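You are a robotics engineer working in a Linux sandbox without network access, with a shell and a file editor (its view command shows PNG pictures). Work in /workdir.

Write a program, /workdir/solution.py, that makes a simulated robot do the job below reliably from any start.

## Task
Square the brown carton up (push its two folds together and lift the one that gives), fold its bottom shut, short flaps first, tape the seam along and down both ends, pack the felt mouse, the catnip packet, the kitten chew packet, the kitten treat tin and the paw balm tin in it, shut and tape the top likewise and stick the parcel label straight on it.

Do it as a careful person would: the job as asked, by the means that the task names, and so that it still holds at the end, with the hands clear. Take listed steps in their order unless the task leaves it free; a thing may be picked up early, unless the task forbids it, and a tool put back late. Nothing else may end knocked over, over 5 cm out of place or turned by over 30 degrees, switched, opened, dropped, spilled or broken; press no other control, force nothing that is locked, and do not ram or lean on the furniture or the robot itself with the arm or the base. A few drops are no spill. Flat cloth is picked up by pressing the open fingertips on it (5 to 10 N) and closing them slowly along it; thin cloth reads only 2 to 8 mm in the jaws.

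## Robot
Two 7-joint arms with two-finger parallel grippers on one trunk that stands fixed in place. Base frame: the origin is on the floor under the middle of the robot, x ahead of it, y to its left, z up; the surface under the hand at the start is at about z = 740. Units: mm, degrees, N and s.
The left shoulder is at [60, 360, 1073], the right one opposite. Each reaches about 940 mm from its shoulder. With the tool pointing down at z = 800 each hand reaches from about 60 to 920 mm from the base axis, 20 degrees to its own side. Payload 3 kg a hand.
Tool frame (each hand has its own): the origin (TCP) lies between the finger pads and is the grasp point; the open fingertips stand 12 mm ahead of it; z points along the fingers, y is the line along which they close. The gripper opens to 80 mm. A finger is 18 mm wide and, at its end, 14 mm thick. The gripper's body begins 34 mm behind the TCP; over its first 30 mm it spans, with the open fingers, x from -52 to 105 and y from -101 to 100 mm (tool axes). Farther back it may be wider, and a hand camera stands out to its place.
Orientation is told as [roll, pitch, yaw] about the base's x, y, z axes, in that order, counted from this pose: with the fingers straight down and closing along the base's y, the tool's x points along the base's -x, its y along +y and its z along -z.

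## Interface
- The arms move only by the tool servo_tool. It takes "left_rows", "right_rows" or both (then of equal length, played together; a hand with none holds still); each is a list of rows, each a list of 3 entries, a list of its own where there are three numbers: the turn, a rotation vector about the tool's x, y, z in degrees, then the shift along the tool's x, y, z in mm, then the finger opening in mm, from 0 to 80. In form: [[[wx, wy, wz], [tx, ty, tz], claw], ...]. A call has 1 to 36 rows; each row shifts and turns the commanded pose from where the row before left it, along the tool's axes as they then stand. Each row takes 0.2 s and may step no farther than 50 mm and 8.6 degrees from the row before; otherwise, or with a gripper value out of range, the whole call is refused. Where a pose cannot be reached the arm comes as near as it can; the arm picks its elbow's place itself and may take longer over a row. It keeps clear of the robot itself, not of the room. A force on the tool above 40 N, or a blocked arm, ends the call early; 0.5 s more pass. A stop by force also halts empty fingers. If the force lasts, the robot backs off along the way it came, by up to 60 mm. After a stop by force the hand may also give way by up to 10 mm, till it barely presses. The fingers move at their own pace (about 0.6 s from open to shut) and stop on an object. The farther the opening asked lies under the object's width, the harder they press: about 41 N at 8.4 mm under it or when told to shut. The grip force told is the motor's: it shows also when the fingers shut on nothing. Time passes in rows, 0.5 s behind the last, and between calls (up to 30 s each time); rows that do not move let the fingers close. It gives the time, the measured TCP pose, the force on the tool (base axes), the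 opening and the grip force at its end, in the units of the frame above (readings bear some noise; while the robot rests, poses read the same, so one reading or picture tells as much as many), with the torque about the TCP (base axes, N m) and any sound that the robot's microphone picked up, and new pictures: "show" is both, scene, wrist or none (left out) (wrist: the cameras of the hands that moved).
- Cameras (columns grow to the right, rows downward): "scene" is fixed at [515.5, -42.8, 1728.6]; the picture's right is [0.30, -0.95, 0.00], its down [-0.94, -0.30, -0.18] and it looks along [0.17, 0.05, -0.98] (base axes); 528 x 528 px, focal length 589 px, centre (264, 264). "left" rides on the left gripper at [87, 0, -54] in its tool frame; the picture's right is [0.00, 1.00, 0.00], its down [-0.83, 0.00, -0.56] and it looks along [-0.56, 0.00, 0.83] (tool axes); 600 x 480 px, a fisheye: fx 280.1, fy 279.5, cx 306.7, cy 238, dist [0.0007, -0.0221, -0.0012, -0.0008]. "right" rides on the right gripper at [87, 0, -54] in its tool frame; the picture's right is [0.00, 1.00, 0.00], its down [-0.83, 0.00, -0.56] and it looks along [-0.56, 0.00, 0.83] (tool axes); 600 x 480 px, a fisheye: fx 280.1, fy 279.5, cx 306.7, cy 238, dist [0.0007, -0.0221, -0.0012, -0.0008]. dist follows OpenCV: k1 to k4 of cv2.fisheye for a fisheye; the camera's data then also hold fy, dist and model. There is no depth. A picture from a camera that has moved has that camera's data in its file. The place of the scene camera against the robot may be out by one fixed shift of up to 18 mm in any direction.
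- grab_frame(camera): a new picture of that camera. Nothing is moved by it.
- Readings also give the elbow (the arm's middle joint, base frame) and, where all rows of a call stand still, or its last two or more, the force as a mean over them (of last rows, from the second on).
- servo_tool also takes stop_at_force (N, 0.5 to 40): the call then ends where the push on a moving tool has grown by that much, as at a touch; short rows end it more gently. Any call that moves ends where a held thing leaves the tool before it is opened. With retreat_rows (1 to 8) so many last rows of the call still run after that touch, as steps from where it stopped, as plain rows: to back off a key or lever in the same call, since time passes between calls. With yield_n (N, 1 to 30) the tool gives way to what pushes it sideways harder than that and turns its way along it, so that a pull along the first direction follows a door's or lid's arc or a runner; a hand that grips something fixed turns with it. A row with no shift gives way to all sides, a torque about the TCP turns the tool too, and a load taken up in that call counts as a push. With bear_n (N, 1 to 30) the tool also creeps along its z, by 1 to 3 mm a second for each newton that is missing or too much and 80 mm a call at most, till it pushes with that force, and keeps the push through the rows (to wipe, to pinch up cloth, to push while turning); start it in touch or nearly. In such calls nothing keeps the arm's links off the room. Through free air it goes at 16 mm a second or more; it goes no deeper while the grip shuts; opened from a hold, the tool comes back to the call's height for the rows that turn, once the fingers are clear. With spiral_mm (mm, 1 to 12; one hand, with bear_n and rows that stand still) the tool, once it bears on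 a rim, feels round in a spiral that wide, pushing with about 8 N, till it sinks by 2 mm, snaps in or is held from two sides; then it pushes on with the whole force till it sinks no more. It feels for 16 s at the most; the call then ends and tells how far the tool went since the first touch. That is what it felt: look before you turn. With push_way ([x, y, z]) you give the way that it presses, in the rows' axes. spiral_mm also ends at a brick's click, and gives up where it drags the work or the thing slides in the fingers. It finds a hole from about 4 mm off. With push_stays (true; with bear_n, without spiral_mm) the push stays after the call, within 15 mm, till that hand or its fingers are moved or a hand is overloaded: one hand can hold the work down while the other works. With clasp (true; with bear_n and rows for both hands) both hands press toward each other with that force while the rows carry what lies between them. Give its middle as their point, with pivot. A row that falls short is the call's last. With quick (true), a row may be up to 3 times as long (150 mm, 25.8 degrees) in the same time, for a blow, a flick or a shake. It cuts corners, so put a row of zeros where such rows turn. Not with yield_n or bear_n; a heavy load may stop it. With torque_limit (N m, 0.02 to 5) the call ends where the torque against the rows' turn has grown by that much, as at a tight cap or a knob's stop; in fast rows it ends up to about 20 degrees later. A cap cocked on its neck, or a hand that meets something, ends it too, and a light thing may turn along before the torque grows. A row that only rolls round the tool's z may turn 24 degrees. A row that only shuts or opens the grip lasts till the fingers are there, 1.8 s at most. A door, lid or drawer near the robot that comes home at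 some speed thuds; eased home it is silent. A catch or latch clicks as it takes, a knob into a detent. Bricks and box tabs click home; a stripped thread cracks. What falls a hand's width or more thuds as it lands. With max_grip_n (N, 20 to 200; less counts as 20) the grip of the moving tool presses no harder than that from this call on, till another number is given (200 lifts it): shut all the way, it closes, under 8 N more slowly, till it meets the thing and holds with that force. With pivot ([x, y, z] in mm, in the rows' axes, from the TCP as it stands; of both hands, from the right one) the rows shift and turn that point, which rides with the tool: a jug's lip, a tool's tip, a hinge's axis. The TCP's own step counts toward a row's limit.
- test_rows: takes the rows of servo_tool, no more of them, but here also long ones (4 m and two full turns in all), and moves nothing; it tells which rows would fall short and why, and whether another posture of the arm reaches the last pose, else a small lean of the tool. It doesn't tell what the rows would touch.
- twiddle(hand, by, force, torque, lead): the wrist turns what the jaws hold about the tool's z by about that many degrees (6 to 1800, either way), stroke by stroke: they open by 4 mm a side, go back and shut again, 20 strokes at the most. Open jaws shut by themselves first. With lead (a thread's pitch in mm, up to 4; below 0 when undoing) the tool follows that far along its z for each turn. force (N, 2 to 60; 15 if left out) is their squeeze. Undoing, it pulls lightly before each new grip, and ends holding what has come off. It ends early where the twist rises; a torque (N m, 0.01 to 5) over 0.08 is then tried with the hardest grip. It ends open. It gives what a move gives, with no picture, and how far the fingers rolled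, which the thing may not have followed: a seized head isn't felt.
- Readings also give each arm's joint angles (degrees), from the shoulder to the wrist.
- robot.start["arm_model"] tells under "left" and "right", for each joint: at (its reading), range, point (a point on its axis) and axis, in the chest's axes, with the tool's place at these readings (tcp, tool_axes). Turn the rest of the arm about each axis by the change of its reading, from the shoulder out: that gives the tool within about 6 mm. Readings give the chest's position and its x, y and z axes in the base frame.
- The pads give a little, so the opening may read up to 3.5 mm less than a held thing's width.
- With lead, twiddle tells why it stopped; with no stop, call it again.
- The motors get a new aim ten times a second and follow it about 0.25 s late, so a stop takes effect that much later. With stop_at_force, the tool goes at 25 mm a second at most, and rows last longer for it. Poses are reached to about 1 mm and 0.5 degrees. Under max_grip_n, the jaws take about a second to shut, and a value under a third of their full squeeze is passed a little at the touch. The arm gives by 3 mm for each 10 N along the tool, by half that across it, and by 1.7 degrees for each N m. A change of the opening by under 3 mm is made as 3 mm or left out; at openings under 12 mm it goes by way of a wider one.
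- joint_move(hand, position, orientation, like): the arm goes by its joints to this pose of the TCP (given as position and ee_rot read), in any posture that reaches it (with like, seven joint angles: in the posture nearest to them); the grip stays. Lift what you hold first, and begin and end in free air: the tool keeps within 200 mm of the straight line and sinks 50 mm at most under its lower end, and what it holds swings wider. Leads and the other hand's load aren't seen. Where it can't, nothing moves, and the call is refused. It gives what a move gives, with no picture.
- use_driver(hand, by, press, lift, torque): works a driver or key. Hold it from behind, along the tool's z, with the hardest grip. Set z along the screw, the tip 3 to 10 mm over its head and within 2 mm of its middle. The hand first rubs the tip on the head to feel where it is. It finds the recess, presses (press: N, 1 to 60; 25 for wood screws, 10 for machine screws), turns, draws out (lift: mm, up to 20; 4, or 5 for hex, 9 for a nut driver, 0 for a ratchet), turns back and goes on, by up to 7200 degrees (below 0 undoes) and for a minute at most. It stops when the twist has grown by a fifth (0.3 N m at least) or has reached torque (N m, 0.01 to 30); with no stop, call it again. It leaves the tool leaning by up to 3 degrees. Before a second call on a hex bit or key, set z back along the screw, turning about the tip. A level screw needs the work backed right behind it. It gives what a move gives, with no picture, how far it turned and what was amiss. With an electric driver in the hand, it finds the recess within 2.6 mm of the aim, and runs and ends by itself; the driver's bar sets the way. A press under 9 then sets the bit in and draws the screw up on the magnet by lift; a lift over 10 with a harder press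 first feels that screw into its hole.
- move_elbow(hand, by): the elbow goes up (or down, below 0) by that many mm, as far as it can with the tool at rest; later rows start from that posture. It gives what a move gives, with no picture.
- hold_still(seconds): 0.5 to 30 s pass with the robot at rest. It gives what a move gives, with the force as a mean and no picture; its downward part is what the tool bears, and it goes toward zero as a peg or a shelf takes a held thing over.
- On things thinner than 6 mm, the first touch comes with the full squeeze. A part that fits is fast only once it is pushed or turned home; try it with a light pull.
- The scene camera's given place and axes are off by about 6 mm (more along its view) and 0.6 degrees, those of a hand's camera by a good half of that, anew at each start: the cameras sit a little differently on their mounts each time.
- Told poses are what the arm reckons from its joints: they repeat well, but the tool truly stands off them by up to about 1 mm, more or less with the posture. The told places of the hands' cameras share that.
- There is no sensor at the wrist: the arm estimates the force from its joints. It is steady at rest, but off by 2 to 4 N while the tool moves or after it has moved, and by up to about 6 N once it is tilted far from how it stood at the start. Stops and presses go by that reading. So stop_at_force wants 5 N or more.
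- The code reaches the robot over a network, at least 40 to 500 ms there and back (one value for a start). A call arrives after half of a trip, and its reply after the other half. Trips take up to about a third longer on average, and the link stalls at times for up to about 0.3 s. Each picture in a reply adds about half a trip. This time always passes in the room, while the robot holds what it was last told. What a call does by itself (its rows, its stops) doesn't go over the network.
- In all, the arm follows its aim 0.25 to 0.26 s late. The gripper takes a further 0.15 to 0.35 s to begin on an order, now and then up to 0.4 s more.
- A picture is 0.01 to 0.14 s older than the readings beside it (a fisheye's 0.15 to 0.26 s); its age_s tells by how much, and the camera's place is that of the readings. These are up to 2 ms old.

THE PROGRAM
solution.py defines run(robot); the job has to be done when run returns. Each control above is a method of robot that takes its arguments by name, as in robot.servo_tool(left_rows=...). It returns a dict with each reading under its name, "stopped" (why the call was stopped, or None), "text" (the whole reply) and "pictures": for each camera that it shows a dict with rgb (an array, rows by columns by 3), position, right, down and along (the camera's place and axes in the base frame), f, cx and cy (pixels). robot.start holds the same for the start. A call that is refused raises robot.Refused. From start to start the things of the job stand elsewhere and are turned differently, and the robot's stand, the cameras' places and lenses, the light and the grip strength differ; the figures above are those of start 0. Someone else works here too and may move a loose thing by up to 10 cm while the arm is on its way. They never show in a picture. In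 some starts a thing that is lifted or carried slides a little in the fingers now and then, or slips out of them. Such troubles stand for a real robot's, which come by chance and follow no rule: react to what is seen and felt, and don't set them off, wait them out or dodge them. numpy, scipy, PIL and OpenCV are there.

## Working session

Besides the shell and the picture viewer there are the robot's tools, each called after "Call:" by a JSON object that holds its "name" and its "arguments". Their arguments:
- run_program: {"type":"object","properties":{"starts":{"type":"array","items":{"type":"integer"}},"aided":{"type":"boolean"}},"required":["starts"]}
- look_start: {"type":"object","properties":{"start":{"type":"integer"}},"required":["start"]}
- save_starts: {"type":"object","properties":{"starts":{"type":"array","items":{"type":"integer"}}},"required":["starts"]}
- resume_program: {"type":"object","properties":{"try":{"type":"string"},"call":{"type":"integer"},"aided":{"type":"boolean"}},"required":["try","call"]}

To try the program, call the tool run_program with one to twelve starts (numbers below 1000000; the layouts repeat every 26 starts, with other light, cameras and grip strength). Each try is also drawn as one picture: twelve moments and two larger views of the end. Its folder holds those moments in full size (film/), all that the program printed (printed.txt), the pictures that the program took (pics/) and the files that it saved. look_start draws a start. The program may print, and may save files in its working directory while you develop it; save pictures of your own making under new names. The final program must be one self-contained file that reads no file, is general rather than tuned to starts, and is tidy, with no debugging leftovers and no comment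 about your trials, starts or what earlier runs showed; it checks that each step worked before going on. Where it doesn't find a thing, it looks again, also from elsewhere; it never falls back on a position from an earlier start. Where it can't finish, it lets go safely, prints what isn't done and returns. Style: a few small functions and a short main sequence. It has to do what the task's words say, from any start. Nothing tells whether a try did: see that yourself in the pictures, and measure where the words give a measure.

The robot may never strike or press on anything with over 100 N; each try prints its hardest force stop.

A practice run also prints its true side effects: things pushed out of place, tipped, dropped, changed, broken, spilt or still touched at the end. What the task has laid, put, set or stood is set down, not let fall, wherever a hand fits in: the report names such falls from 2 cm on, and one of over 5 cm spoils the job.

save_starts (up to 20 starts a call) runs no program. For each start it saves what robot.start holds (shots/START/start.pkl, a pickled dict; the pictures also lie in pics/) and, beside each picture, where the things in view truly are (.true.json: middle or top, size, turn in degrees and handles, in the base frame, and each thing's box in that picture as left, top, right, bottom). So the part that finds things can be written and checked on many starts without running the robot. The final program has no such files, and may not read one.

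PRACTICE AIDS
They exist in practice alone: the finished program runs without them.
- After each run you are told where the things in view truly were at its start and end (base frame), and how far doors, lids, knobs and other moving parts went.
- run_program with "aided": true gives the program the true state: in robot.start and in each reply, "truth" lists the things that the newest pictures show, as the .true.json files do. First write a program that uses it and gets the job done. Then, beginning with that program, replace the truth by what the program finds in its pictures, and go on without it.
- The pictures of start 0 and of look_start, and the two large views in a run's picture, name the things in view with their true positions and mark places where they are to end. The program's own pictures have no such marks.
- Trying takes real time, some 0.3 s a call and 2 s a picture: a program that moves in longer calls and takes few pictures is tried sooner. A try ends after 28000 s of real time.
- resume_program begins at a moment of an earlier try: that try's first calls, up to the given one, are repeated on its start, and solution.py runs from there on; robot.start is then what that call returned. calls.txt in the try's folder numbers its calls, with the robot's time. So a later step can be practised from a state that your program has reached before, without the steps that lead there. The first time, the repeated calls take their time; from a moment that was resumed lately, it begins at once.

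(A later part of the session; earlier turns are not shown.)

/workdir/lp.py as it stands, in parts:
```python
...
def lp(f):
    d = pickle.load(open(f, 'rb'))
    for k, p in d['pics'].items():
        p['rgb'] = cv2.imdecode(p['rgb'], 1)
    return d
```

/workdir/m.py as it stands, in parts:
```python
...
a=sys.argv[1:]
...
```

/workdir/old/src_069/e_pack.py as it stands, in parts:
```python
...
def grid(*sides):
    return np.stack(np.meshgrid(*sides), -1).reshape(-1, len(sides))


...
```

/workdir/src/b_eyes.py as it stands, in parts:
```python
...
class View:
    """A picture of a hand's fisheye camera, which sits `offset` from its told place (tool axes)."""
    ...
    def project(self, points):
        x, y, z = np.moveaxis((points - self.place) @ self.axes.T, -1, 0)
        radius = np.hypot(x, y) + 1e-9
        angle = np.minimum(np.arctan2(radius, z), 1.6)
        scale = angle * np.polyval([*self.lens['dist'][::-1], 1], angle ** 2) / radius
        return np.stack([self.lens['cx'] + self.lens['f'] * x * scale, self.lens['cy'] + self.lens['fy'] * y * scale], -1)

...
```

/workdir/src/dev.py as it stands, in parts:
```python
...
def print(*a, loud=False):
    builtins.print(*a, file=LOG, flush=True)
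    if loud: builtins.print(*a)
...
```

```bash
cd /workdir && grep -v "NOTE taken" runs/070_start104/log.txt | cut -c1-220
```

```text
  cal (array([-1. , -0. ,  1.5]), np.float64(0.44236953362217984)) (array([-1. ,  0.2,  1. ]), np.float64(0.4382103521733202))
  cal (array([-5.7, -1.2,  7.5]), np.float64(0.48279901367592853)) (array([-6.2, -1. ,  7.1]), np.float64(0.4866409958287825))
SEE 1 #7 t=5 label [582.7 296.5  -0.3] q0.45 err [-0.3 -0.5]
SEE 2 #8 t=5 tape gun [ 892.  -456.1   17.2] q0.31 err [1.9 1.4]
SEE 3 #11 t=12 flat carton [665.9 -18.2  -0.5  88. ] q0.19 err [-0.1 -0.2 -0.5]
   room 52.23818139682916 75.45417423772523 20.238181396829162
   wide search (array([664.1, -18. ,  -0. ,  88.1]), np.float64(0.14370883372113408)) (array([664.2, -17.2,   0.2,  88.1]), np.float64(0.15150608332583032))
SEE 4 #14 t=25 flat carton [664.2 -17.2   0.2  88.1] q0.15 err [-1.8  0.8  0.2]
at folds #16 t=36 l[663.1 104.9 754.6] F[-0.9 -0.2  1.4] w50 r[ 665.  -308.7  755. ] F[-0.9  0.1  0.3] w50
SEE 5 #27 t=74 squared carton [ 660.6 -104.5   -0.2   18. ] q0.18 err [-0.4 -1.5 -0.2]
up #32 t=90 l[ 650.1  -40.3 1004.3] F[-0.8 -0.7 -2.8] w3 q[ 31  33   4  82  -2  65 -55] r[ 639.8 -339.8 1060.5] F[-0.8 -0.4  1.6] w80 q[-12   6  14 112  -2  61   3]
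SEE 6 #37 t=97 carton [ 583.5 -119.3  -11.5   15.4   -1.3    0.1    1.7   -1. ] q0.16 err [ 2.1 -1.5 -0.5  0.6] bb0 bt0 fb0 lb0 rb0
SEE 7 #42 t=105 carton [ 572.1 -113.3  -11.7   13.6    0.4   -2.3    0.8    0. ] q0.16 err [-1.4 -0.  -0.7 -2. ] bb0 bt0 fb0 lb0 rb0
down [ 4.   0.2 63.9] #45 t=114 l[611.9 -35.2 980.4] F[-0.7 -1.6  0. ] w3 r[ 560.6 -196.  1016.1] F[-1.9  0.   5.4] w0
SEE 8 #51 t=128 carton [ 573.6 -110.6  -11.7   14.9   -0.6   -1.2   -1.4  -28.9] q0.18 err [0.2 1.7 0.3 0.3] bb-29 fb0 lb0 lt0 rb0
SEE 9 #56 t=147 carton [ 573.4 -112.7  -18.1    3.3   54.9   -0.5   -0.7  -31.7] q0.18 err [-0.2 -2.6  0.9  0.9] bb-29 fb-1 lb56 rb0 rt0
SEE 10 #62 t=166 carton [ 573.4 -114.4  -19.     2.6   55.4   56.    -2.2  -29.6] q0.26 err [0.9 0.7 0.  0.3] bb-29 bt0 fb-1 lb56 rb56
SEE 11 #69 t=185 carton [ 572.5 -119.2  -19.3    2.7   88.3   82.6   40.   -29.4] q0.24 err [-1.  -0.  -0.3  0.4] bb-29 fb34 ft2 lb88 rb82
SEE 12 #71 t=191 carton [ 574.  -116.3  -18.6    2.1   89.8   89.3   87.7  -29.1] q0.27 err [-1.  -0.3  0.4  0.1] bb-29 fb90 ft0 lb89 rb89 rt0
shut #74 t=200 l[496.3 -92.3 931.1] F[-2.1  1.2  8.7] w50 r[ 647.3 -179.   933.7] F[-1.3 -0.5 10.6] w0
SEE 13 #78 t=206 carton [ 574.6 -118.2  -17.8    2.6   89.5   89.6   87.8   88.3] q0.25 err [0.1 0.2 0.2 0.7] bb90 fb90 lb89 lt0 rb89
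SEE 14 #80 t=210 tape gun [ 892.2 -456.    17.2] q0.31 err 
SEE 15 #82 t=214 tape gun [ 893.2 -455.3   17.2] q0.33 err [3.1 2.2]
  roller [127.6 -50.  -46. ] [126.7  -0.8 -50.2] F [ 0.4  1.4 -3.4] [-0.27, -0.26, 0.04] w 22.0  [-14  59  21  64  70  71 108]
  roller [125.1 -47.5 -46. ] [124.4  -0.6 -47.5] F [ 0.1  0.9 -2.6] [-0.32, -0.18, -0.03] w 22.0  [-14  58  21  65  70  70 108]
  roller [122.6 -45.  -46. ] [123.9  -0.8 -46.3] F [ 1.5 -1.3 -2.7] [-0.51, -0.5, -0.1] w 22.0  [-14  57  21  66  70  70 107]
  roller [120.1 -42.5 -46. ] [123.   -1.2 -44.3] F [ 3.1 -0.7 -2.2] [-0.6, -0.63, -0.21] w 22.0  rip [-14  56  21  68  71  70 107]
  roller [119.6 -12.  -46. ] [121.6  -1.5 -13.6] F [ 4.2 -0.3 -1.2] [-0.64, -0.6, -0.01] w 22.3  rip [-15  54  22  69  71  70 109]
  roller [107.6  17.   -5. ] [107.6  -1.8  17.7] F [-1.1  1.5 -3.7] [-0.16, 0.01, -0.19] w 22.0  [-20  20  28 105  84  59  65]
  roller [103.6  11.    0. ] [103.2  -1.7  11.9] F [-0.6  0.8 -1.3] [-0.37, 0.12, -0.02] w 22.0  [-21  16  29 110  87  58  58]
  roller [103.6   8.3   0. ] [103.   -1.7  10.4] F [1.3 2.3 3.9] [-0.45, 0.23, 0.08] w 22.0  rip [-21  16  29 110  87  58  58]
  roller [103.6   6.9   0. ] [102.6  -2.1  10.1] F [1.8 2.4 7.5] [-0.47, 0.31, 0.1] w 22.0  [-21  16  29 110  87  58  58]
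  roller [70.   6.6  0. ] [69.7 -2.6 10.2] F [0.6 0.6 7.3] [-0.33, 0.15, -0.09] w 22.0  rip [-21  11  30 116  91  58  56]
  roller [32.   6.4  0. ] [31.7 -3.  10.1] F [2.1 0.7 8.2] [-0.36, 0.12, 0.18] w 22.0  rip [-21   5  30 123  95  59  54]
  roller [-10.    6.4   0. ] [-10.5  -2.6  10.2] F [1.8 2.3 9.8] [-0.33, 0.23, -0.02] w 22.0  rip [-20  -2  31 130  99  60  52]
  roller [-60.    6.7   0. ] [-59.8  -2.7  10.1] F [0.8 0.8 8.8] [-0.39, 0.32, -0.03] w 22.0  rip, rip [-18 -10  31 138 104  62  52]
  roller [-107.6    6.6    0. ] [-108.    -2.6   10. ] F [0.1 0.6 6.5] [-0.05, 0.34, -0.08] w 22.0  rip [-15 -18  31 146 108  63  52]
  roller [-133.6   -8.    52. ] [-133.5   -1.2   -7.1] F [ 0.1  2.9 -3.2] [-0.17, 0.16, 0.01] w 22.0  [  0 -49  56 171 157  56  -1]
hold #110 t=286 l[ 634.2 -137.8  931.5] F[-1.1 -0.9  2.3] w50 q[ 35  48   9  67  -7  65 -64] r[ 330.6  -31.2 1052.8] F[-2.   2.1 -1.7] w22 q[  0 -50  56 171 157  56   0]
  roller [-128.6  -10.    52. ] [-128.7   -1.1   -8.7] F [-0.8  2.6 -3.6] [-0.43, 0.18, -0.2] w 22.0  [ -1 -49  56 171 156  57  -1]
  roller [-126.1  -12.5   52. ] [-126.4   -1.4  -11.3] F [-0.1  3.4 -4. ] [-0.2, 0.3, 0.02] w 22.0  [ -2 -48  56 171 156  58  -1]
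  roller [-123.6  -15.    52. ] [-125.    -1.3  -14.7] F [-3.7  1.6 -0.7] [-0.27, 0.59, 0.0] w 22.0  [ -2 -47  56 171 156  58  -2]
  roller [-121.1  -17.5   52. ] [-123.9   -1.1  -17. ] F [-3.3  3.1 -0.4] [-0.18, 0.71, 0.04] w 22.0  rip [ -3 -46  57 171 156  59  -2]
  roller [-119.1  -45.    52. ] [-120.5   -1.4  -43.9] F [-3.2  2.3 -2.8] [-0.06, 0.51, 0.02] w 22.6  [ -7 -41  60 171 159  63  -8]
   #116 NOTE heard: snap
  roller [-161.6   35.    10.  -105. ] [-160.1 -106.6   36.1] F [ 1.9  0.8 -2.2] [-0.35, 0.18, 0.1] w 22.0  snap [  3 -48   8 167  98  63  52]
SEE 16 #127 t=323 carton [ 575.4 -118.4  -17.7    2.6   89.8   90.1   88.4   89.9] q0.18 err [ 0.4 -0.2  0.3  1.1] bb90 fb90 lb89 lt0 rb89 rt0
    tape [0.6 0.6 0.6 0.5 0.5 0.5]
    tape [ 0.6 -0.  -0. ]
    tape [0.5 0.5 0.5 0.5 0.5 0.5]
    tape [0.4 0.4 0.4]
   bare ['the near end']
clasp #137 t=346 l[547.9  -2.9 898. ] F[ 1.1  9.2 -0.3] w0 r[ 486.1 -194.9  897.9] F[-4.4 -8.1  2.8] w50
down #139 t=354 l[715.8 -20.8 917.9] F[-3.9  6.   6.2] w0 r[ 715.7 -222.2  915.8] F[ -0.6 -12.1   7.8] w52
SEE 17 #144 t=365 lying carton [ 641.  -120.6    0.3   -2.2] q0.23 err [-0.6 -2.2 -0.3]
up #149 t=380 l[648.7 -40.5 921.9] F[-2.2 -0.2 -2. ] w3 q[  21   39   17   86  -13   57 -138] r[ 679.9 -400.1 1100.9] F[-1.9 -0.2  1.9] w50 q[ 3 12 -7 99  2 70 -5]
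SEE 18 #154 t=387 carton [ 577.8 -113.1  -18.    -1.6   -0.9   -0.3   -0.7    2.1] q0.16 err [ 2.3  1.3 -0.   0.7] bb90 bt0 ft0 lt0 rt0
down [-1.8 -2.4 64.8] #157 t=395 l[599.7 -31.5 897.3] F[ 0.1 -1.  -1.4] w3 r[ 578.6 -204.8  931.3] F[-2.3 -0.9  5.1] w0
SEE 19 #165 t=414 catnip packet [835.3 312.  -88.4] q0.29 err [-0.7 -1. ]
   choice [180   0   0   0]
SEE 20 #167 t=419 catnip packet [836.  313.7 -88.7] q0.31 err [0.  0.7]
   choice [180   0   0   0]
   grip 43.1 11.8
   grip 43.1 12.0
rest 783.7 #177 t=445 l[ 543.1 -126.   783.5] F[-2.  -1.1  0.2] w43 q[ 28  66  24  59 -11  82 -60]
swept #182 t=456 l[ 567.1 -133.4  777.3] F[-0.1 -2.5 -0.5] w80 q[ 28  53  19  85 -22  45 -52]
SEE 21 #186 t=462 carton [ 576.3 -113.5  -17.9   -2.1   -1.1   -0.6   -0.1  -28.7] q0.18 err [0.3 0.8 0.1 0.5] bt-29 fb90 ft0 lt0 rt0
   packed catnip[-79. -29. -70.] y-108 t0
SEE 22 #189 t=467 paw balm tin [754.2 214.2 -89.2] q0.19 err [-1.8 -0.8]
   choice [210   0   0  12]
SEE 23 #191 t=472 paw balm tin [756.4 215.7 -45. ] q0.20 err [0.4 0.7]
   choice [165   0   0  12]
   grip 40.9 21.1
   grip 40.9 20.5
rest 779.4 #201 t=500 l[560.4 -73.8 779.6] F[-0.1 -1.8  1.1] w41 q[ 43  60  -3  65   1  82 111]
swept #206 t=510 l[582.4 -81.5 777.1] F[-0.8 -1.9 -1.8] w72 q[ 59  52 -20  88   7  48 113]
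SEE 24 #210 t=516 carton [ 578.4 -119.1  -19.1   -2.5   -2.2   -1.5   -0.1  -29. ] q0.21 err [ 1.4 -0.2 -0.1 -0.2] bb90 bt-29 ft0 lt-1 rt0
   packed catnip[-80. -29. -70.] y-109 t0 balm[-80.  41. -72.] y38 t0
SEE 25 #213 t=519 felt mouse [680. 174.   0.] q0.23 err [19.  1.]
   choice [180 -20   0 -10]
SEE 26 #215 t=523 felt mouse [680. 173.   0.] q0.00 err [19.  0.]
   choice [180 -20   0 -10]
   grip 20.5 8.0
   #220 NOTE stopped in row 1 (left hand): the held thing left the tool; the commanded pose is now the measured one
FAILED #220 t=532 stopped in row 1 (left hand): the held thing left the tool; the commanded pose is now the measured one | move:141 < nudge:159 < pick:930 < pack:973 < stage_a:1062
end #220 t=532 l[679.9 173.1 771.3] F[-1.6 -1.7 -1.1] w17 q[24 47 -8 93  7 50 -7] r[ 639.3 -480.  1079.4] F[-0.5 -0.3  1.4] w0 q[   0    7  -12  108    2   64 -103]
SEE 27 #223 t=532 failed None q0.00 err 
```

```bash
cd /workdir && grep -v "NOTE taken" runs/070_start30/log.txt | cut -c1-220; echo; grep -v "NOTE taken" runs/070_start29/log.txt | cut -c1-220; echo; grep -v "NOTE taken" runs/070_start28/log.txt | cut -c1-220; cat lp.py ev.py
```

```text
  cal (array([ 2.2,  4.4, -5.7]), np.float64(0.4460785976125814)) (array([ 2. ,  4.6, -6.6]), np.float64(0.4584490163752513))
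  cal (array([ 3.3, -0.5, -0.5]), np.float64(0.45129269888511037)) (array([ 3.6, -0.9, -0.8]), np.float64(0.43697390059886515))
SEE 1 #7 t=4 label [584.9 297.6  -0.1] q0.46 err [1.9 0.6]
SEE 2 #8 t=4 tape gun [ 813.5 -471.     9. ] q0.30 err [0.9 1.8]
SEE 3 #11 t=9 flat carton [626.1 -26.2  33.6  87.6] q0.20 err [-0.9 -3.2 -0.4]
   room 58.604723646761784 66.69396552148908 26.604723646761784
SEE 4 #14 t=21 flat carton [624.8 -24.2  33.8  87.1] q0.16 err [-2.2 -1.2 -0.2]
at folds #16 t=27 l[555.9  77.3 755.2] F[ 1.  -0.1  1.5] w50 r[ 787.8 -268.   755.5] F[ 0.   0.  -1.2] w50
SEE 5 #27 t=65 squared carton [ 660.  -109.6   -0.1   18.4] q0.19 err [ 2.   1.4 -0.1]
up #32 t=78 l[ 651.   -39.  1004.5] F[-0.4 -0.8  0. ] w4 q[ 31  32   4  82  -2  65 -55] r[ 639.7 -340.1 1059.8] F[ 1.1 -0.3  0.2] w80 q[-15   6  18 113  -2  61   4]
SEE 6 #37 t=86 carton [ 583.9 -116.6  -11.3   14.5   -0.4   -0.5   -0.5    0.6] q0.17 err [ 0.5  2.1 -0.3 -0.3] bb0 bt0 fb0 lb0 rb0
SEE 7 #42 t=93 carton [ 575.8 -115.4  -11.4   14.4   -0.6   -0.9    0.1    0.4] q0.16 err [ 0.8  0.6 -0.4 -0.9] bb0 bt0 fb0 lb0 rb0
down [ 0.  -0.3 60.8] #45 t=100 l[612.9 -37.2 977.3] F[1.4 0.2 1.6] w4 r[ 561.3 -199.9 1015.2] F[-0.6 -0.4  3.8] w0
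SEE 8 #51 t=113 carton [ 574.8 -116.1  -11.2   15.4   -0.1   -1.3   -1.5  -29.7] q0.21 err [-0.2 -1.  -0.2  0.1] bb-29 fb0 lb0 lt0 rb0
SEE 9 #56 t=129 carton [ 574.3 -117.   -18.7    2.    55.4   -0.4   -1.1  -31.7] q0.21 err [ 0.3 -2.1 -0.7 -1. ] bb-29 fb-1 lb55 rb0 rt0
SEE 10 #62 t=145 carton [ 573.9 -118.7  -18.6    2.5   55.    55.9   -3.2  -30.3] q0.27 err [-0.1 -0.8 -0.6 -0.5] bb-29 bt0 fb-1 lb55 rb55
SEE 11 #69 t=162 carton [ 573.8 -123.   -18.8    2.5   87.6   81.4   39.9  -29.5] q0.24 err [ 0.8 -0.1  0.2  0.5] bb-29 fb34 ft2 lb88 rb82
SEE 12 #71 t=167 carton [ 575.5 -118.7  -17.9    2.2   89.1   88.2   87.1  -29.2] q0.27 err [ 2.  -0.4  0.1  0.2] bb-29 fb90 ft1 lb89 rb89 rt0
shut #74 t=176 l[498.1 -96.1 931.1] F[ 1.8 -0.1 10.4] w49 r[ 650.5 -181.7  933.4] F[ 0.3  0.9 10.6] w0
SEE 13 #78 t=181 carton [ 572.5 -121.7  -15.4    2.6   89.4   90.    87.5   88.8] q0.23 err [ 1.1  1.6 -0.4 -0.2] bb90 fb90 lb89 lt0 rb89
SEE 14 #80 t=185 tape gun [ 814.  -469.9    9.8] q0.30 err 
SEE 15 #82 t=187 tape gun [ 816.2 -468.9    9.6] q0.31 err [3.2 2.2]
  roller [127.6 -50.  -46. ] [126.8  -1.1 -48.9] F [0.6 0.9 1.6] [-0.89, -0.03, -0.17] w 22.0  [-12  61  19  60  70  74 110]
  roller [125.1 -47.5 -46. ] [124.9  -1.4 -46.6] F [0.2 1.2 0.5] [-0.87, -0.09, -0.28] w 22.0  [-12  60  19  61  70  74 110]
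  roller [122.6 -45.  -46. ] [122.3  -0.9 -45. ] F [2.2 0.3 0.3] [-0.89, -0.26, -0.25] w 22.0  [-12  59  19  63  70  73 109]
  roller [120.1 -42.5 -46. ] [122.2  -1.2 -43.5] F [ 4.3  0.2 -0.2] [-0.87, -0.51, -0.42] w 22.0  rip [-12  58  19  64  71  73 108]
  roller [119.6 -12.  -46. ] [121.6  -1.2 -12.7] F [ 4.3 -0.3 -0.9] [-0.8, -0.45, -0.25] w 22.0  rip [-12  56  20  65  70  73 110]
  roller [107.6  17.   -5. ] [107.5  -0.7  18.2] F [0.1 1.6 0.4] [-0.72, 0.13, -0.34] w 22.0  [-18  21  26 104  83  62  65]
  roller [103.6  11.    0. ] [103.7  -1.8  11.4] F [1.4 2.2 0.5] [-0.83, 0.15, -0.16] w 22.0  [-19  17  26 109  86  61  58]
  roller [103.6   8.3   0. ] [103.9  -1.3   9.2] F [1.5 0.7 1.2] [-0.81, 0.17, -0.08] w 22.0  [-18  17  26 109  86  61  58]
  roller [103.6   6.    0. ] [104.   -1.5   8.9] F [2.  1.2 6.2] [-0.85, 0.19, -0.1] w 22.0  rip [-18  17  26 109  86  61  58]
  roller [70.   5.4  0. ] [70.6 -2.9  9.1] F [3.2 1.5 8.3] [-0.79, 0.15, -0.03] w 22.0  rip [-19  12  27 115  88  61  56]
  roller [32.   5.5  0. ] [32.4 -2.9  9.1] F [2.4 1.2 6.6] [-0.77, 0.27, -0.01] w 22.0  rip [-19   6  28 123  92  62  54]
  roller [-10.    5.3   0. ] [-9.3 -2.9  8.8] F [ 3.9 -0.6  8.1] [-0.82, 0.41, 0.1] w 22.0  rip [-18  -1  28 130  96  63  53]
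  roller [-60.    5.3   0. ] [-59.8  -3.3   8.9] F [3.  0.8 8.8] [-0.88, 0.32, -0.05] w 22.0  rip, rip [-17  -9  28 138 101  64  52]
  roller [-107.6    5.4    0. ] [-108.1   -3.1    8.7] F [1.9 1.1 7. ] [-0.92, 0.43, -0.15] w 22.0  rip [-16 -18  31 146 105  66  52]
  roller [-133.6   -8.    52. ] [-133.4   -1.    -5.8] F [1.2 1.1 2.1] [-0.92, 0.49, 0.0] w 22.0  [  5 -48  47 174 151  58  -3]
hold #110 t=253 l[ 633.3 -138.   930.7] F[1.  0.  2.7] w50 q[ 36  48   8  68  -7  65 -61] r[ 325.1  -45.1 1054. ] F[0.7 1.8 1.5] w22 q[  5 -48  47 174 151  58  -3]
  roller [-128.6  -10.    52. ] [-128.4   -1.1   -7.2] F [0.5 1.9 1.4] [-0.88, 0.45, -0.18] w 22.0  [  4 -47  47 174 150  59  -3]
  roller [-126.1  -12.5   52. ] [-126.    -0.9   -9.5] F [0.9 0.5 1. ] [-0.82, 0.44, -0.04] w 22.0  [  3 -46  47 173 150  59  -4]
  roller [-123.6  -15.    52. ] [-124.3   -0.8   -9.7] F [-2.8  3.   7.4] [-1.07, 0.36, -0.12] w 22.0  rip [  2 -46  48 173 150  59  -4]
  roller [-121.1  -17.5   52. ] [-120.9   -0.1  -10.3] F [-5.1  4.  10.4] [-1.13, 0.24, -0.28] w 22.0  [  2 -45  48 173 150  60  -6]
  roller [-118.6  -20.    52. ] [-117.4    0.3  -10.9] F [-5.4  3.3 11.8] [-1.31, -0.14, -0.29] w 22.0  [  1 -44  48 173 150  61  -7]
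  roller [-116.1  -22.5   52. ] [-114.8    2.4  -12.2] F [-8.1  2.6 14.5] [-1.23, -0.44, -0.26] w 22.0  [  0 -43  48 173 150  62  -8]
  roller [-113.6  -25.    52. ] [-112.3    2.5  -14.3] F [-10.1   4.7  15.3] [-1.16, -0.34, -0.31] w 22.4  [ -1 -42  48 173 150  62  -9]
  roller [-111.1  -27.5   52. ] [-109.7    3.   -16.5] F [-8.   3.1 13.8] [-1.03, -0.5, -0.21] w 22.8  [ -2 -41  48 172 150  63 -10]
FAILED #118 t=262 the roller does not meet the near wall | tape_seam:809 < tape_shut:839 < stage_a:1060
end #118 t=262 l[ 633.3 -138.   930.7] F[2.7 0.7 5.9] w49 q[ 36  48   8  67  -7  65 -61] r[ 344.4  -48.3 1039.4] F[-8.   3.1 13.8] w23 q[ -2 -41  48 172 150  63 -10]
SEE 16 #121 t=262 failed None q0.00 err 

  cal (array([-2.7,  2.9,  2.2]), np.float64(0.4462830939057595)) (array([-2.2,  3. ,  2.1]), np.float64(0.45183816333561916))
  cal (array([-4.4,  0.1, -1.3]), np.float64(0.4324326425898829)) (array([-5.6,  0.3, -2. ]), np.float64(0.4331018841866239))
SEE 1 #7 t=4 label [582.4 298.2  -0.3] q0.48 err [-0.6  1.2]
SEE 2 #8 t=4 tape gun [ 816.3 -410.7   10.3] q0.32 err [-0.9  0.5]
SEE 3 #11 t=8 flat carton [671.5 -19.8   7.1  88. ] q0.19 err [-1.5 -3.8  0.1]
   room 51.5384389717164 -2.21483711648159 26.876638044098996
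SEE 4 #20 t=32 flat carton [673.8 -14.8   7.4  87.3] q0.18 err [0.8 0.2 0.4]
SEE 5 #23 t=34 flat carton [674.6 -15.    7.4  87.6] q0.17 err [ 1.6 -0.   0.4]
   #25 NOTE stopped in row 8 (right hand): the force on the tool passed its limit at 40 N (the readings are from after the stop); the commanded pose is now the measured one
FAILED #25 t=40 stopped in row 8 (right hand): the force on the tool passed its limit at 40 N (the readings are from after the stop); the commanded pose is now the measured one | move:141 < square_up:518 < stage_a:1058
end #25 t=40 l[658.3 105.8 754.8] F[1.  0.7 0.5] w50 q[ 18  49   8  93 -25  50 -40] r[ 713.3 -306.   764.3] F[1.8 1.  0.3] w50 q[  5  45   2  99 -27  38 -69]
SEE 6 #28 t=40 failed None q0.00 err 

  cal (array([-3.3,  1.4,  2.3]), np.float64(0.4479345596368252)) (array([-2.9,  1.5,  2.3]), np.float64(0.4366621424783128))
  cal (array([-1.8, -1.5, -5.4]), np.float64(0.42458190537303586)) (array([-1.6, -1.8, -5.5]), np.float64(0.4387584567118642))
SEE 1 #7 t=5 label [587.5 250.2  -0.9] q0.42 err [ 0.5 -1.8]
SEE 2 #8 t=5 tape gun [ 830.8 -478.2    1.2] q0.30 err [1.2 1.4]
SEE 3 #11 t=11 flat carton [709.6 -42.3 -17.6  88.2] q0.18 err [-3.4  0.7  0.4]
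   room 21.83999046487463 29.73379438431232 -3.9469019597188435
   wide search (array([710.7, -41.8, -17.6,  87.2]), np.float64(0.14663491177065968)) (array([710.4, -41.7, -17.5,  87.1]), np.float64(0.14425384496178262))
SEE 4 #14 t=25 flat carton [710.7 -41.8 -17.6  87.2] q0.15 err [-2.3  1.2  0.4]
at folds #16 t=37 l[748.2  75.  759.4] F[0.3 3.8 7.3] w50 r[ 621.6 -320.6  755.1] F[-0.5  0.   1.3] w50
   #20 NOTE stopped in row 6 (left hand): the force on the tool passed its limit at 44 N (the readings are from after the stop); the commanded pose is now the measured one
FAILED #20 t=64 stopped in row 6 (left hand): the force on the tool passed its limit at 44 N (the readings are from after the stop); the commanded pose is now the measured one | move:141 < follow:514 < square_up:520 < st
end #20 t=64 l[660.9  19.5 783.2] F[ 1.3 -1.6  2.5] w50 q[-11  56  40 103   3  19 -80] r[ 660.4 -235.4  923.8] F[-2.5  0.8  4. ] w50 q[-20  24  30 115   5  42 -86]
SEE 5 #23 t=64 failed None q0.00 err 
import pickle, cv2, numpy as np, glob
def lp(f):
    d = pickle.load(open(f, 'rb'))
    for k, p in d['pics'].items():
        p['rgb'] = cv2.imdecode(p['rgb'], 1)
    return d
import sys
for f in ('a_base','b_eyes'): exec(open('src/%s.py'%f).read())
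from lp import *
import vis, time
np.set_printoptions(precision=1, suppress=True, linewidth=200)
def draw(view, model, numbers, crop=None, sc=1, col=(0,255,0), im=None):
    if im is None: im=cv2.resize(view.lens['rgb'],None,fx=sc,fy=sc,interpolation=cv2.INTER_CUBIC)
    edges,blocks=model(*numbers)
    for a,b in edges:
        P=a+np.linspace(0,1,int(np.linalg.norm(b-a)/(4/sc))+2)[:,None]*(b-a)
        for p in view.project(P)[view.sees(P,blocks)]:
            x,y=((p+.5)*sc-.5).round().astype(int); im[y:y+1+(sc<1.5),x:x+1+(sc<1.5)]=col
    if crop: im=im[int(crop[1]*sc):int(crop[3]*sc),int(crop[0]*sc):int(crop[2]*sc)]
    return im
CARD, FLAP, HALF_L, HALF_W, DEEP = 3.6, 86.5, 111.8, 86.8, 91.0
def calib(V):
    r=[fit([v],lambda *n:(apply(v.tool,pads(*n)[0]),()),(0,0,0),(5,5,5)) for v in V]
    return max(r,key=lambda a:a[1])[0]
def tbox(T):
    """true x, y, yaw, skew, rim, flaps of a standing carton"""
    c=T['brown carton']; yaw=(c['yaw']+90)%180-90; F=level(*c['centre'],yaw)
    W={k.split()[2]:apply(inverse(F),e['centre']) for k,e in T.items() if k.endswith('wall')}
    if 'back' in W: sk=np.degrees(np.arcsin(W['back'][0]/170)); 
    elif W: w=next(iter(W.values())); sk=np.degrees(np.arcsin((w[0]-np.sign(w[0])*111.8)/85))
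    else: sk=0
    mid=apply(F,(85*sin(sk),85*cos(sk)+1.8,0))
    return np.array([*mid[:2],yaw,sk]),c['centre'][2]+45.5
def tflaps(T):
    return {''.join(w[0] for w in k.split()[2:4]):int(e['now']) for k,e in T.items() if k.endswith('flap') and 'now' in e}
```

```bash
cd /workdir && ls runs/070_start30 runs/070_start30/film; cat m.py; python3 -c "
from lp import *
d=lp('runs/070_start30/v016_failed.pkl')
ims=[cv2.resize(d['pics'][k]['rgb'],(750,600)) for k in ('left','right')]
cv2.imwrite('v/a.png',np.hstack(ims)[:,:,::-1])
for k,e in d['truth'].items():
    if 'carton' in k or 'gun' in k or 'tape' in k: print(k,{a:b for a,b in e.items() if a not in('name','box')})
"
```

```text
runs/070_start30:
calls.txt
film
film.png
log.txt
pics
printed.txt
solution.py
v001_label.pkl
v002_gun.pkl
v003_carton.pkl
v004_carton.pkl
v005_carton.pkl
v006_carton.pkl
v007_carton.pkl
v008_carton.pkl
v009_carton.pkl
v010_carton.pkl
v011_carton.pkl
v012_carton.pkl
v013_carton.pkl
v014_gun.pkl
v015_gun.pkl
v016_failed.pkl

runs/070_start30/film:
00_0s.png
01_27s.png
02_51s.png
03_61s.png
04_86s.png
05_105s.png
06_129s.png
07_154s.png
08_185s.png
09_205s.png
10_244s.png
11_263s.png
#!/usr/bin/env python3
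# m.py cols scale files...  (file may carry :x0,y0,x1,y1 crop) -> v/a.png
import sys,cv2,numpy as np,os
out='v/a.png'
a=sys.argv[1:]
if a[0].endswith('.png'): out=a.pop(0)
cols=int(a[0]); sc=float(a[1]); ims=[]
for f in a[2:]:
    crop=None
    if ':' in f: f,c=f.split(':'); crop=list(map(int,c.split(',')))
    im=cv2.imread(f)
    if im is None: print('missing',f); continue
    if crop: im=im[crop[1]:crop[3],crop[0]:crop[2]]
    im=cv2.resize(im,None,fx=sc,fy=sc,interpolation=cv2.INTER_AREA if sc<1 else cv2.INTER_CUBIC)
    cv2.putText(im,os.path.basename(f)[:-4],(4,14),0,0.45,(0,0,0),3);cv2.putText(im,os.path.basename(f)[:-4],(4,14),0,0.45,(0,255,255),1)
    ims.append(im)
H=max(i.shape[0] for i in ims);W=max(i.shape[1] for i in ims)
ims=[cv2.copyMakeBorder(i,0,H-i.shape[0],0,W-i.shape[1],0) for i in ims]
while len(ims)%cols: ims.append(np.zeros_like(ims[0]))
cv2.imwrite(out,np.vstack([np.hstack(ims[i:i+cols]) for i in range(0,len(ims),cols)]))
brown carton {'centre': [565.0, -212.0, 871.0], 'size': [220.0, 91.0, 4.0], 'yaw': -14.0, 'tilt': 90, 'foot_top_z': [826.0, 917.0]}
brown carton inside {'top': [586.0, -128.0, 911.0], 'size': [208.0, 158.0], 'yaw': -14.0}
brown carton right bottom flap {'centre': [656.0, -144.0, 913.0], 'handles': [[615.0, -160.0, 913.0]], 'moves': 'turns', 'axis': [-0.28, -0.96, 0.0], 'pivot': [698.0, -156.0, 913.0], 'now': 90.0, 'shut_open': [90.0, 0.0]}
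brown carton back bottom flap {'centre': [603.0, -87.0, 917.0], 'handles': [[629.0, -130.0, 917.0]], 'moves': 'turns', 'axis': [0.97, -0.25, 0.0], 'pivot': [614.0, -45.0, 917.0], 'now': 90.2, 'shut_open': [90.0, 0.0]}
brown carton front bottom flap {'centre': [575.0, -170.0, 917.0], 'handles': [[549.0, -128.0, 917.0]], 'moves': 'turns', 'axis': [-0.97, 0.25, 0.0], 'pivot': [565.0, -212.0, 917.0], 'now': 90.2, 'shut_open': [90.0, 0.0]}
blue tape gun {'centre': [384.0, -68.0, 1031.0], 'size': [307.0, 125.0, 58.0], 'yaw': -16.0, 'tilt': 90, 'foot_top_z': [893.0, 1169.0], 'handles': [[300.0, -45.0, 1070.0]]}
brown carton right wall {'centre': [698.0, -156.0, 871.0], 'moves': 'turns', 'axis': [0.0, 0.0, 1.0], 'pivot': [672.0, -237.0, 871.0], 'now': 87.7, 'shut_open': [90.0, 0.0]}
brown carton back wall {'centre': [614.0, -45.0, 871.0], 'moves': 'turns', 'axis': [0.0, 0.0, 1.0], 'pivot': [720.0, -74.0, 871.0], 'now': 92.3, 'shut_open': [90.0, 0.0]}
brown carton left bottom flap {'centre': [522.0, -113.0, 913.0], 'handles': [[563.0, -97.0, 913.0]], 'moves': 'turns', 'axis': [0.28, 0.96, 0.0], 'pivot': [481.0, -101.0, 913.0], 'now': 90.0, 'shut_open': [90.0, 0.0]}
brown carton right top flap {'centre': [698.0, -156.0, 787.0], 'handles': [[698.0, -156.0, 752.0]], 'moves': 'turns', 'axis': [0.28, 0.96, 0.0], 'pivot': [698.0, -156.0, 830.0], 'now': 0.0, 'shut_open': [90.0, 0.0]}
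brown carton left wall {'centre': [481.0, -101.0, 871.0], 'moves': 'turns', 'axis': [0.0, 0.0, 1.0], 'pivot': [507.0, -20.0, 871.0], 'now': 87.7, 'shut_open': [90.0, 0.0]}
brown carton back top flap {'centre': [614.0, -45.0, 783.0], 'handles': [[614.0, -45.0, 748.0]], 'moves': 'turns', 'axis': [-0.97, 0.25, 0.0], 'pivot': [614.0, -45.0, 826.0], 'now': 0.1, 'shut_open': [90.0, 0.0]}
```

View /workdir/v/a.png

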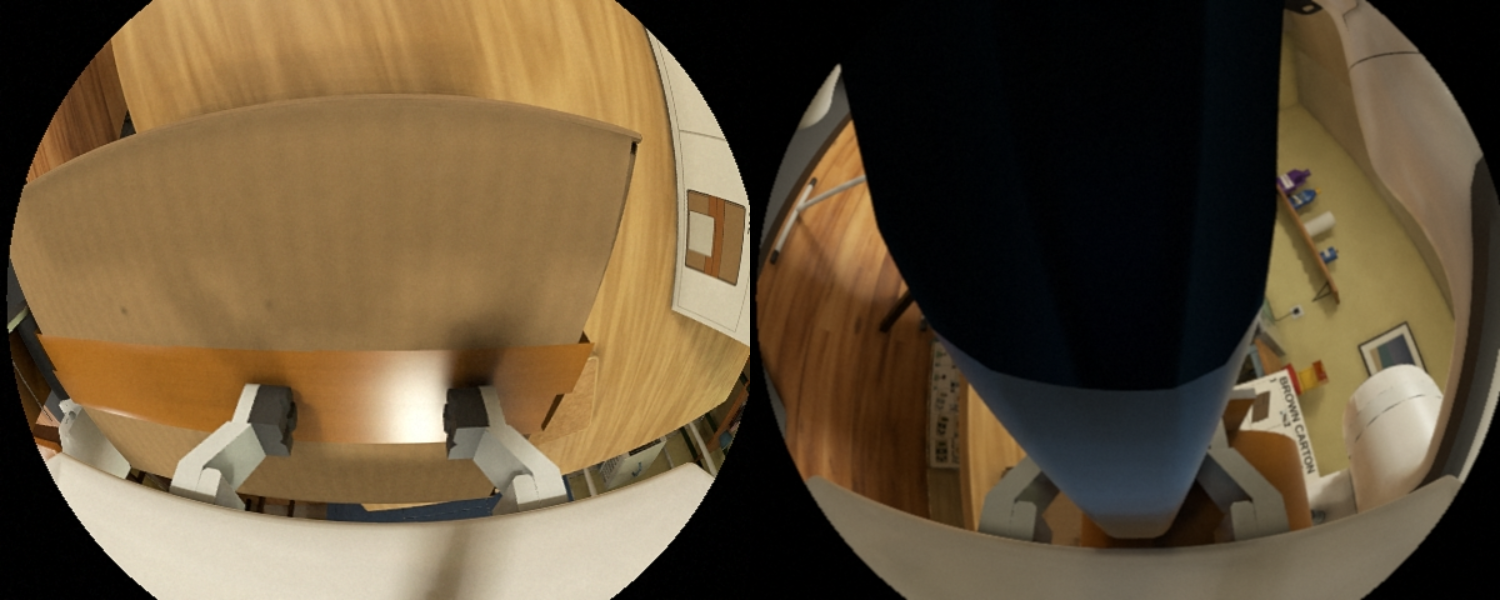

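```bash
cd /workdir && cat > e9.py <<'E'
exec(open('ev.py').read())
exec(open('src/e_pack.py').read())
out=[]
for f in ('v025_mouse','v026_mouse'):
    d=lp('runs/070_start104/%s.pkl'%f); v=View(d['pics']['left'],d['poses']['left'],d['offset']['left'])
    t=d['truth']['felt mouse']; print(t)
    P=grid(np.arange(600,740,.25),np.arange(120,230,.25),(763,)).reshape(560,-1,3)
    im=cv2.remap(v.lens['rgb'],v.project(P).astype(np.float32),None,cv2.INTER_CUBIC)
    cv2.circle(im,(int((t['centre'][1]-120)*4),int((t['centre'][0]-600)*4)),3,(0,255,0),-1)
    out.append(im)
cv2.imwrite('v/a.png',np.hstack(out)[:,:,::-1])
E
python3 e9.py
```

```text
{'name': 'felt mouse', 'centre': [661.0, 173.0, 762.0], 'size': [85.0, 28.0, 25.0], 'yaw': 0.0, 'tilt': 0, 'foot_top_z': [749.0, 774.0]}
{'name': 'felt mouse', 'centre': [661.0, 173.0, 762.0], 'size': [85.0, 28.0, 25.0], 'yaw': 0.0, 'tilt': 0, 'foot_top_z': [749.0, 774.0]}
```

View /workdir/v/a.png

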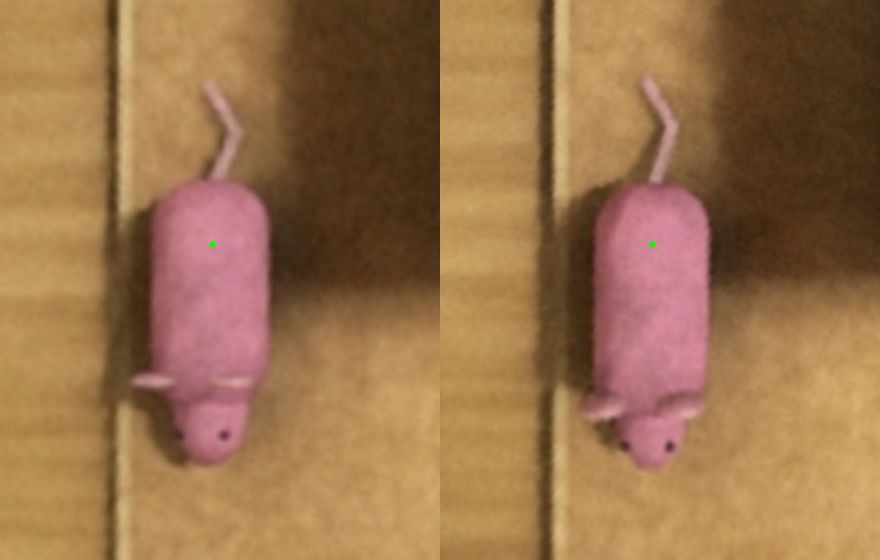

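```bash
cd /workdir && python3 -c "
from lp import *
d=lp('runs/070_start104/v027_failed.pkl')
cv2.imwrite('v/a.png',cv2.resize(d['pics']['left']['rgb'],None,fx=1.3,fy=1.3)[:,:,::-1])
print(d['truth']['felt mouse'], d['width'])
"; tail -12 runs/070_start104/calls.txt | cut -c1-250; cat runs/070_start104/printed.txt | tail -5
```

```text
{'name': 'felt mouse', 'centre': [659.0, 181.0, 764.0], 'size': [85.0, 28.0, 25.0], 'yaw': -20.0, 'tilt': 2, 'foot_top_z': [751.0, 777.0]} {'left': 17.4, 'right': 0.0}
212 519.8 s grab_frame
213 520.9 s grab_frame
214 523.4 s servo_tool
215 523.8 s grab_frame
216 525.5 s servo_tool
217 527.1 s servo_tool
218 529.2 s servo_tool
219 530.7 s servo_tool
220 531.6 s servo_tool
221 532.1 s grab_frame
222 532.7 s grab_frame
223 533.4 s grab_frame
FAILED #220 t=532 stopped in row 1 (left hand): the held thing left the tool; the commanded pose is now the measured one | move:141 < nudge:159 < pick:930 < pack:973 < stage_a:1062
```

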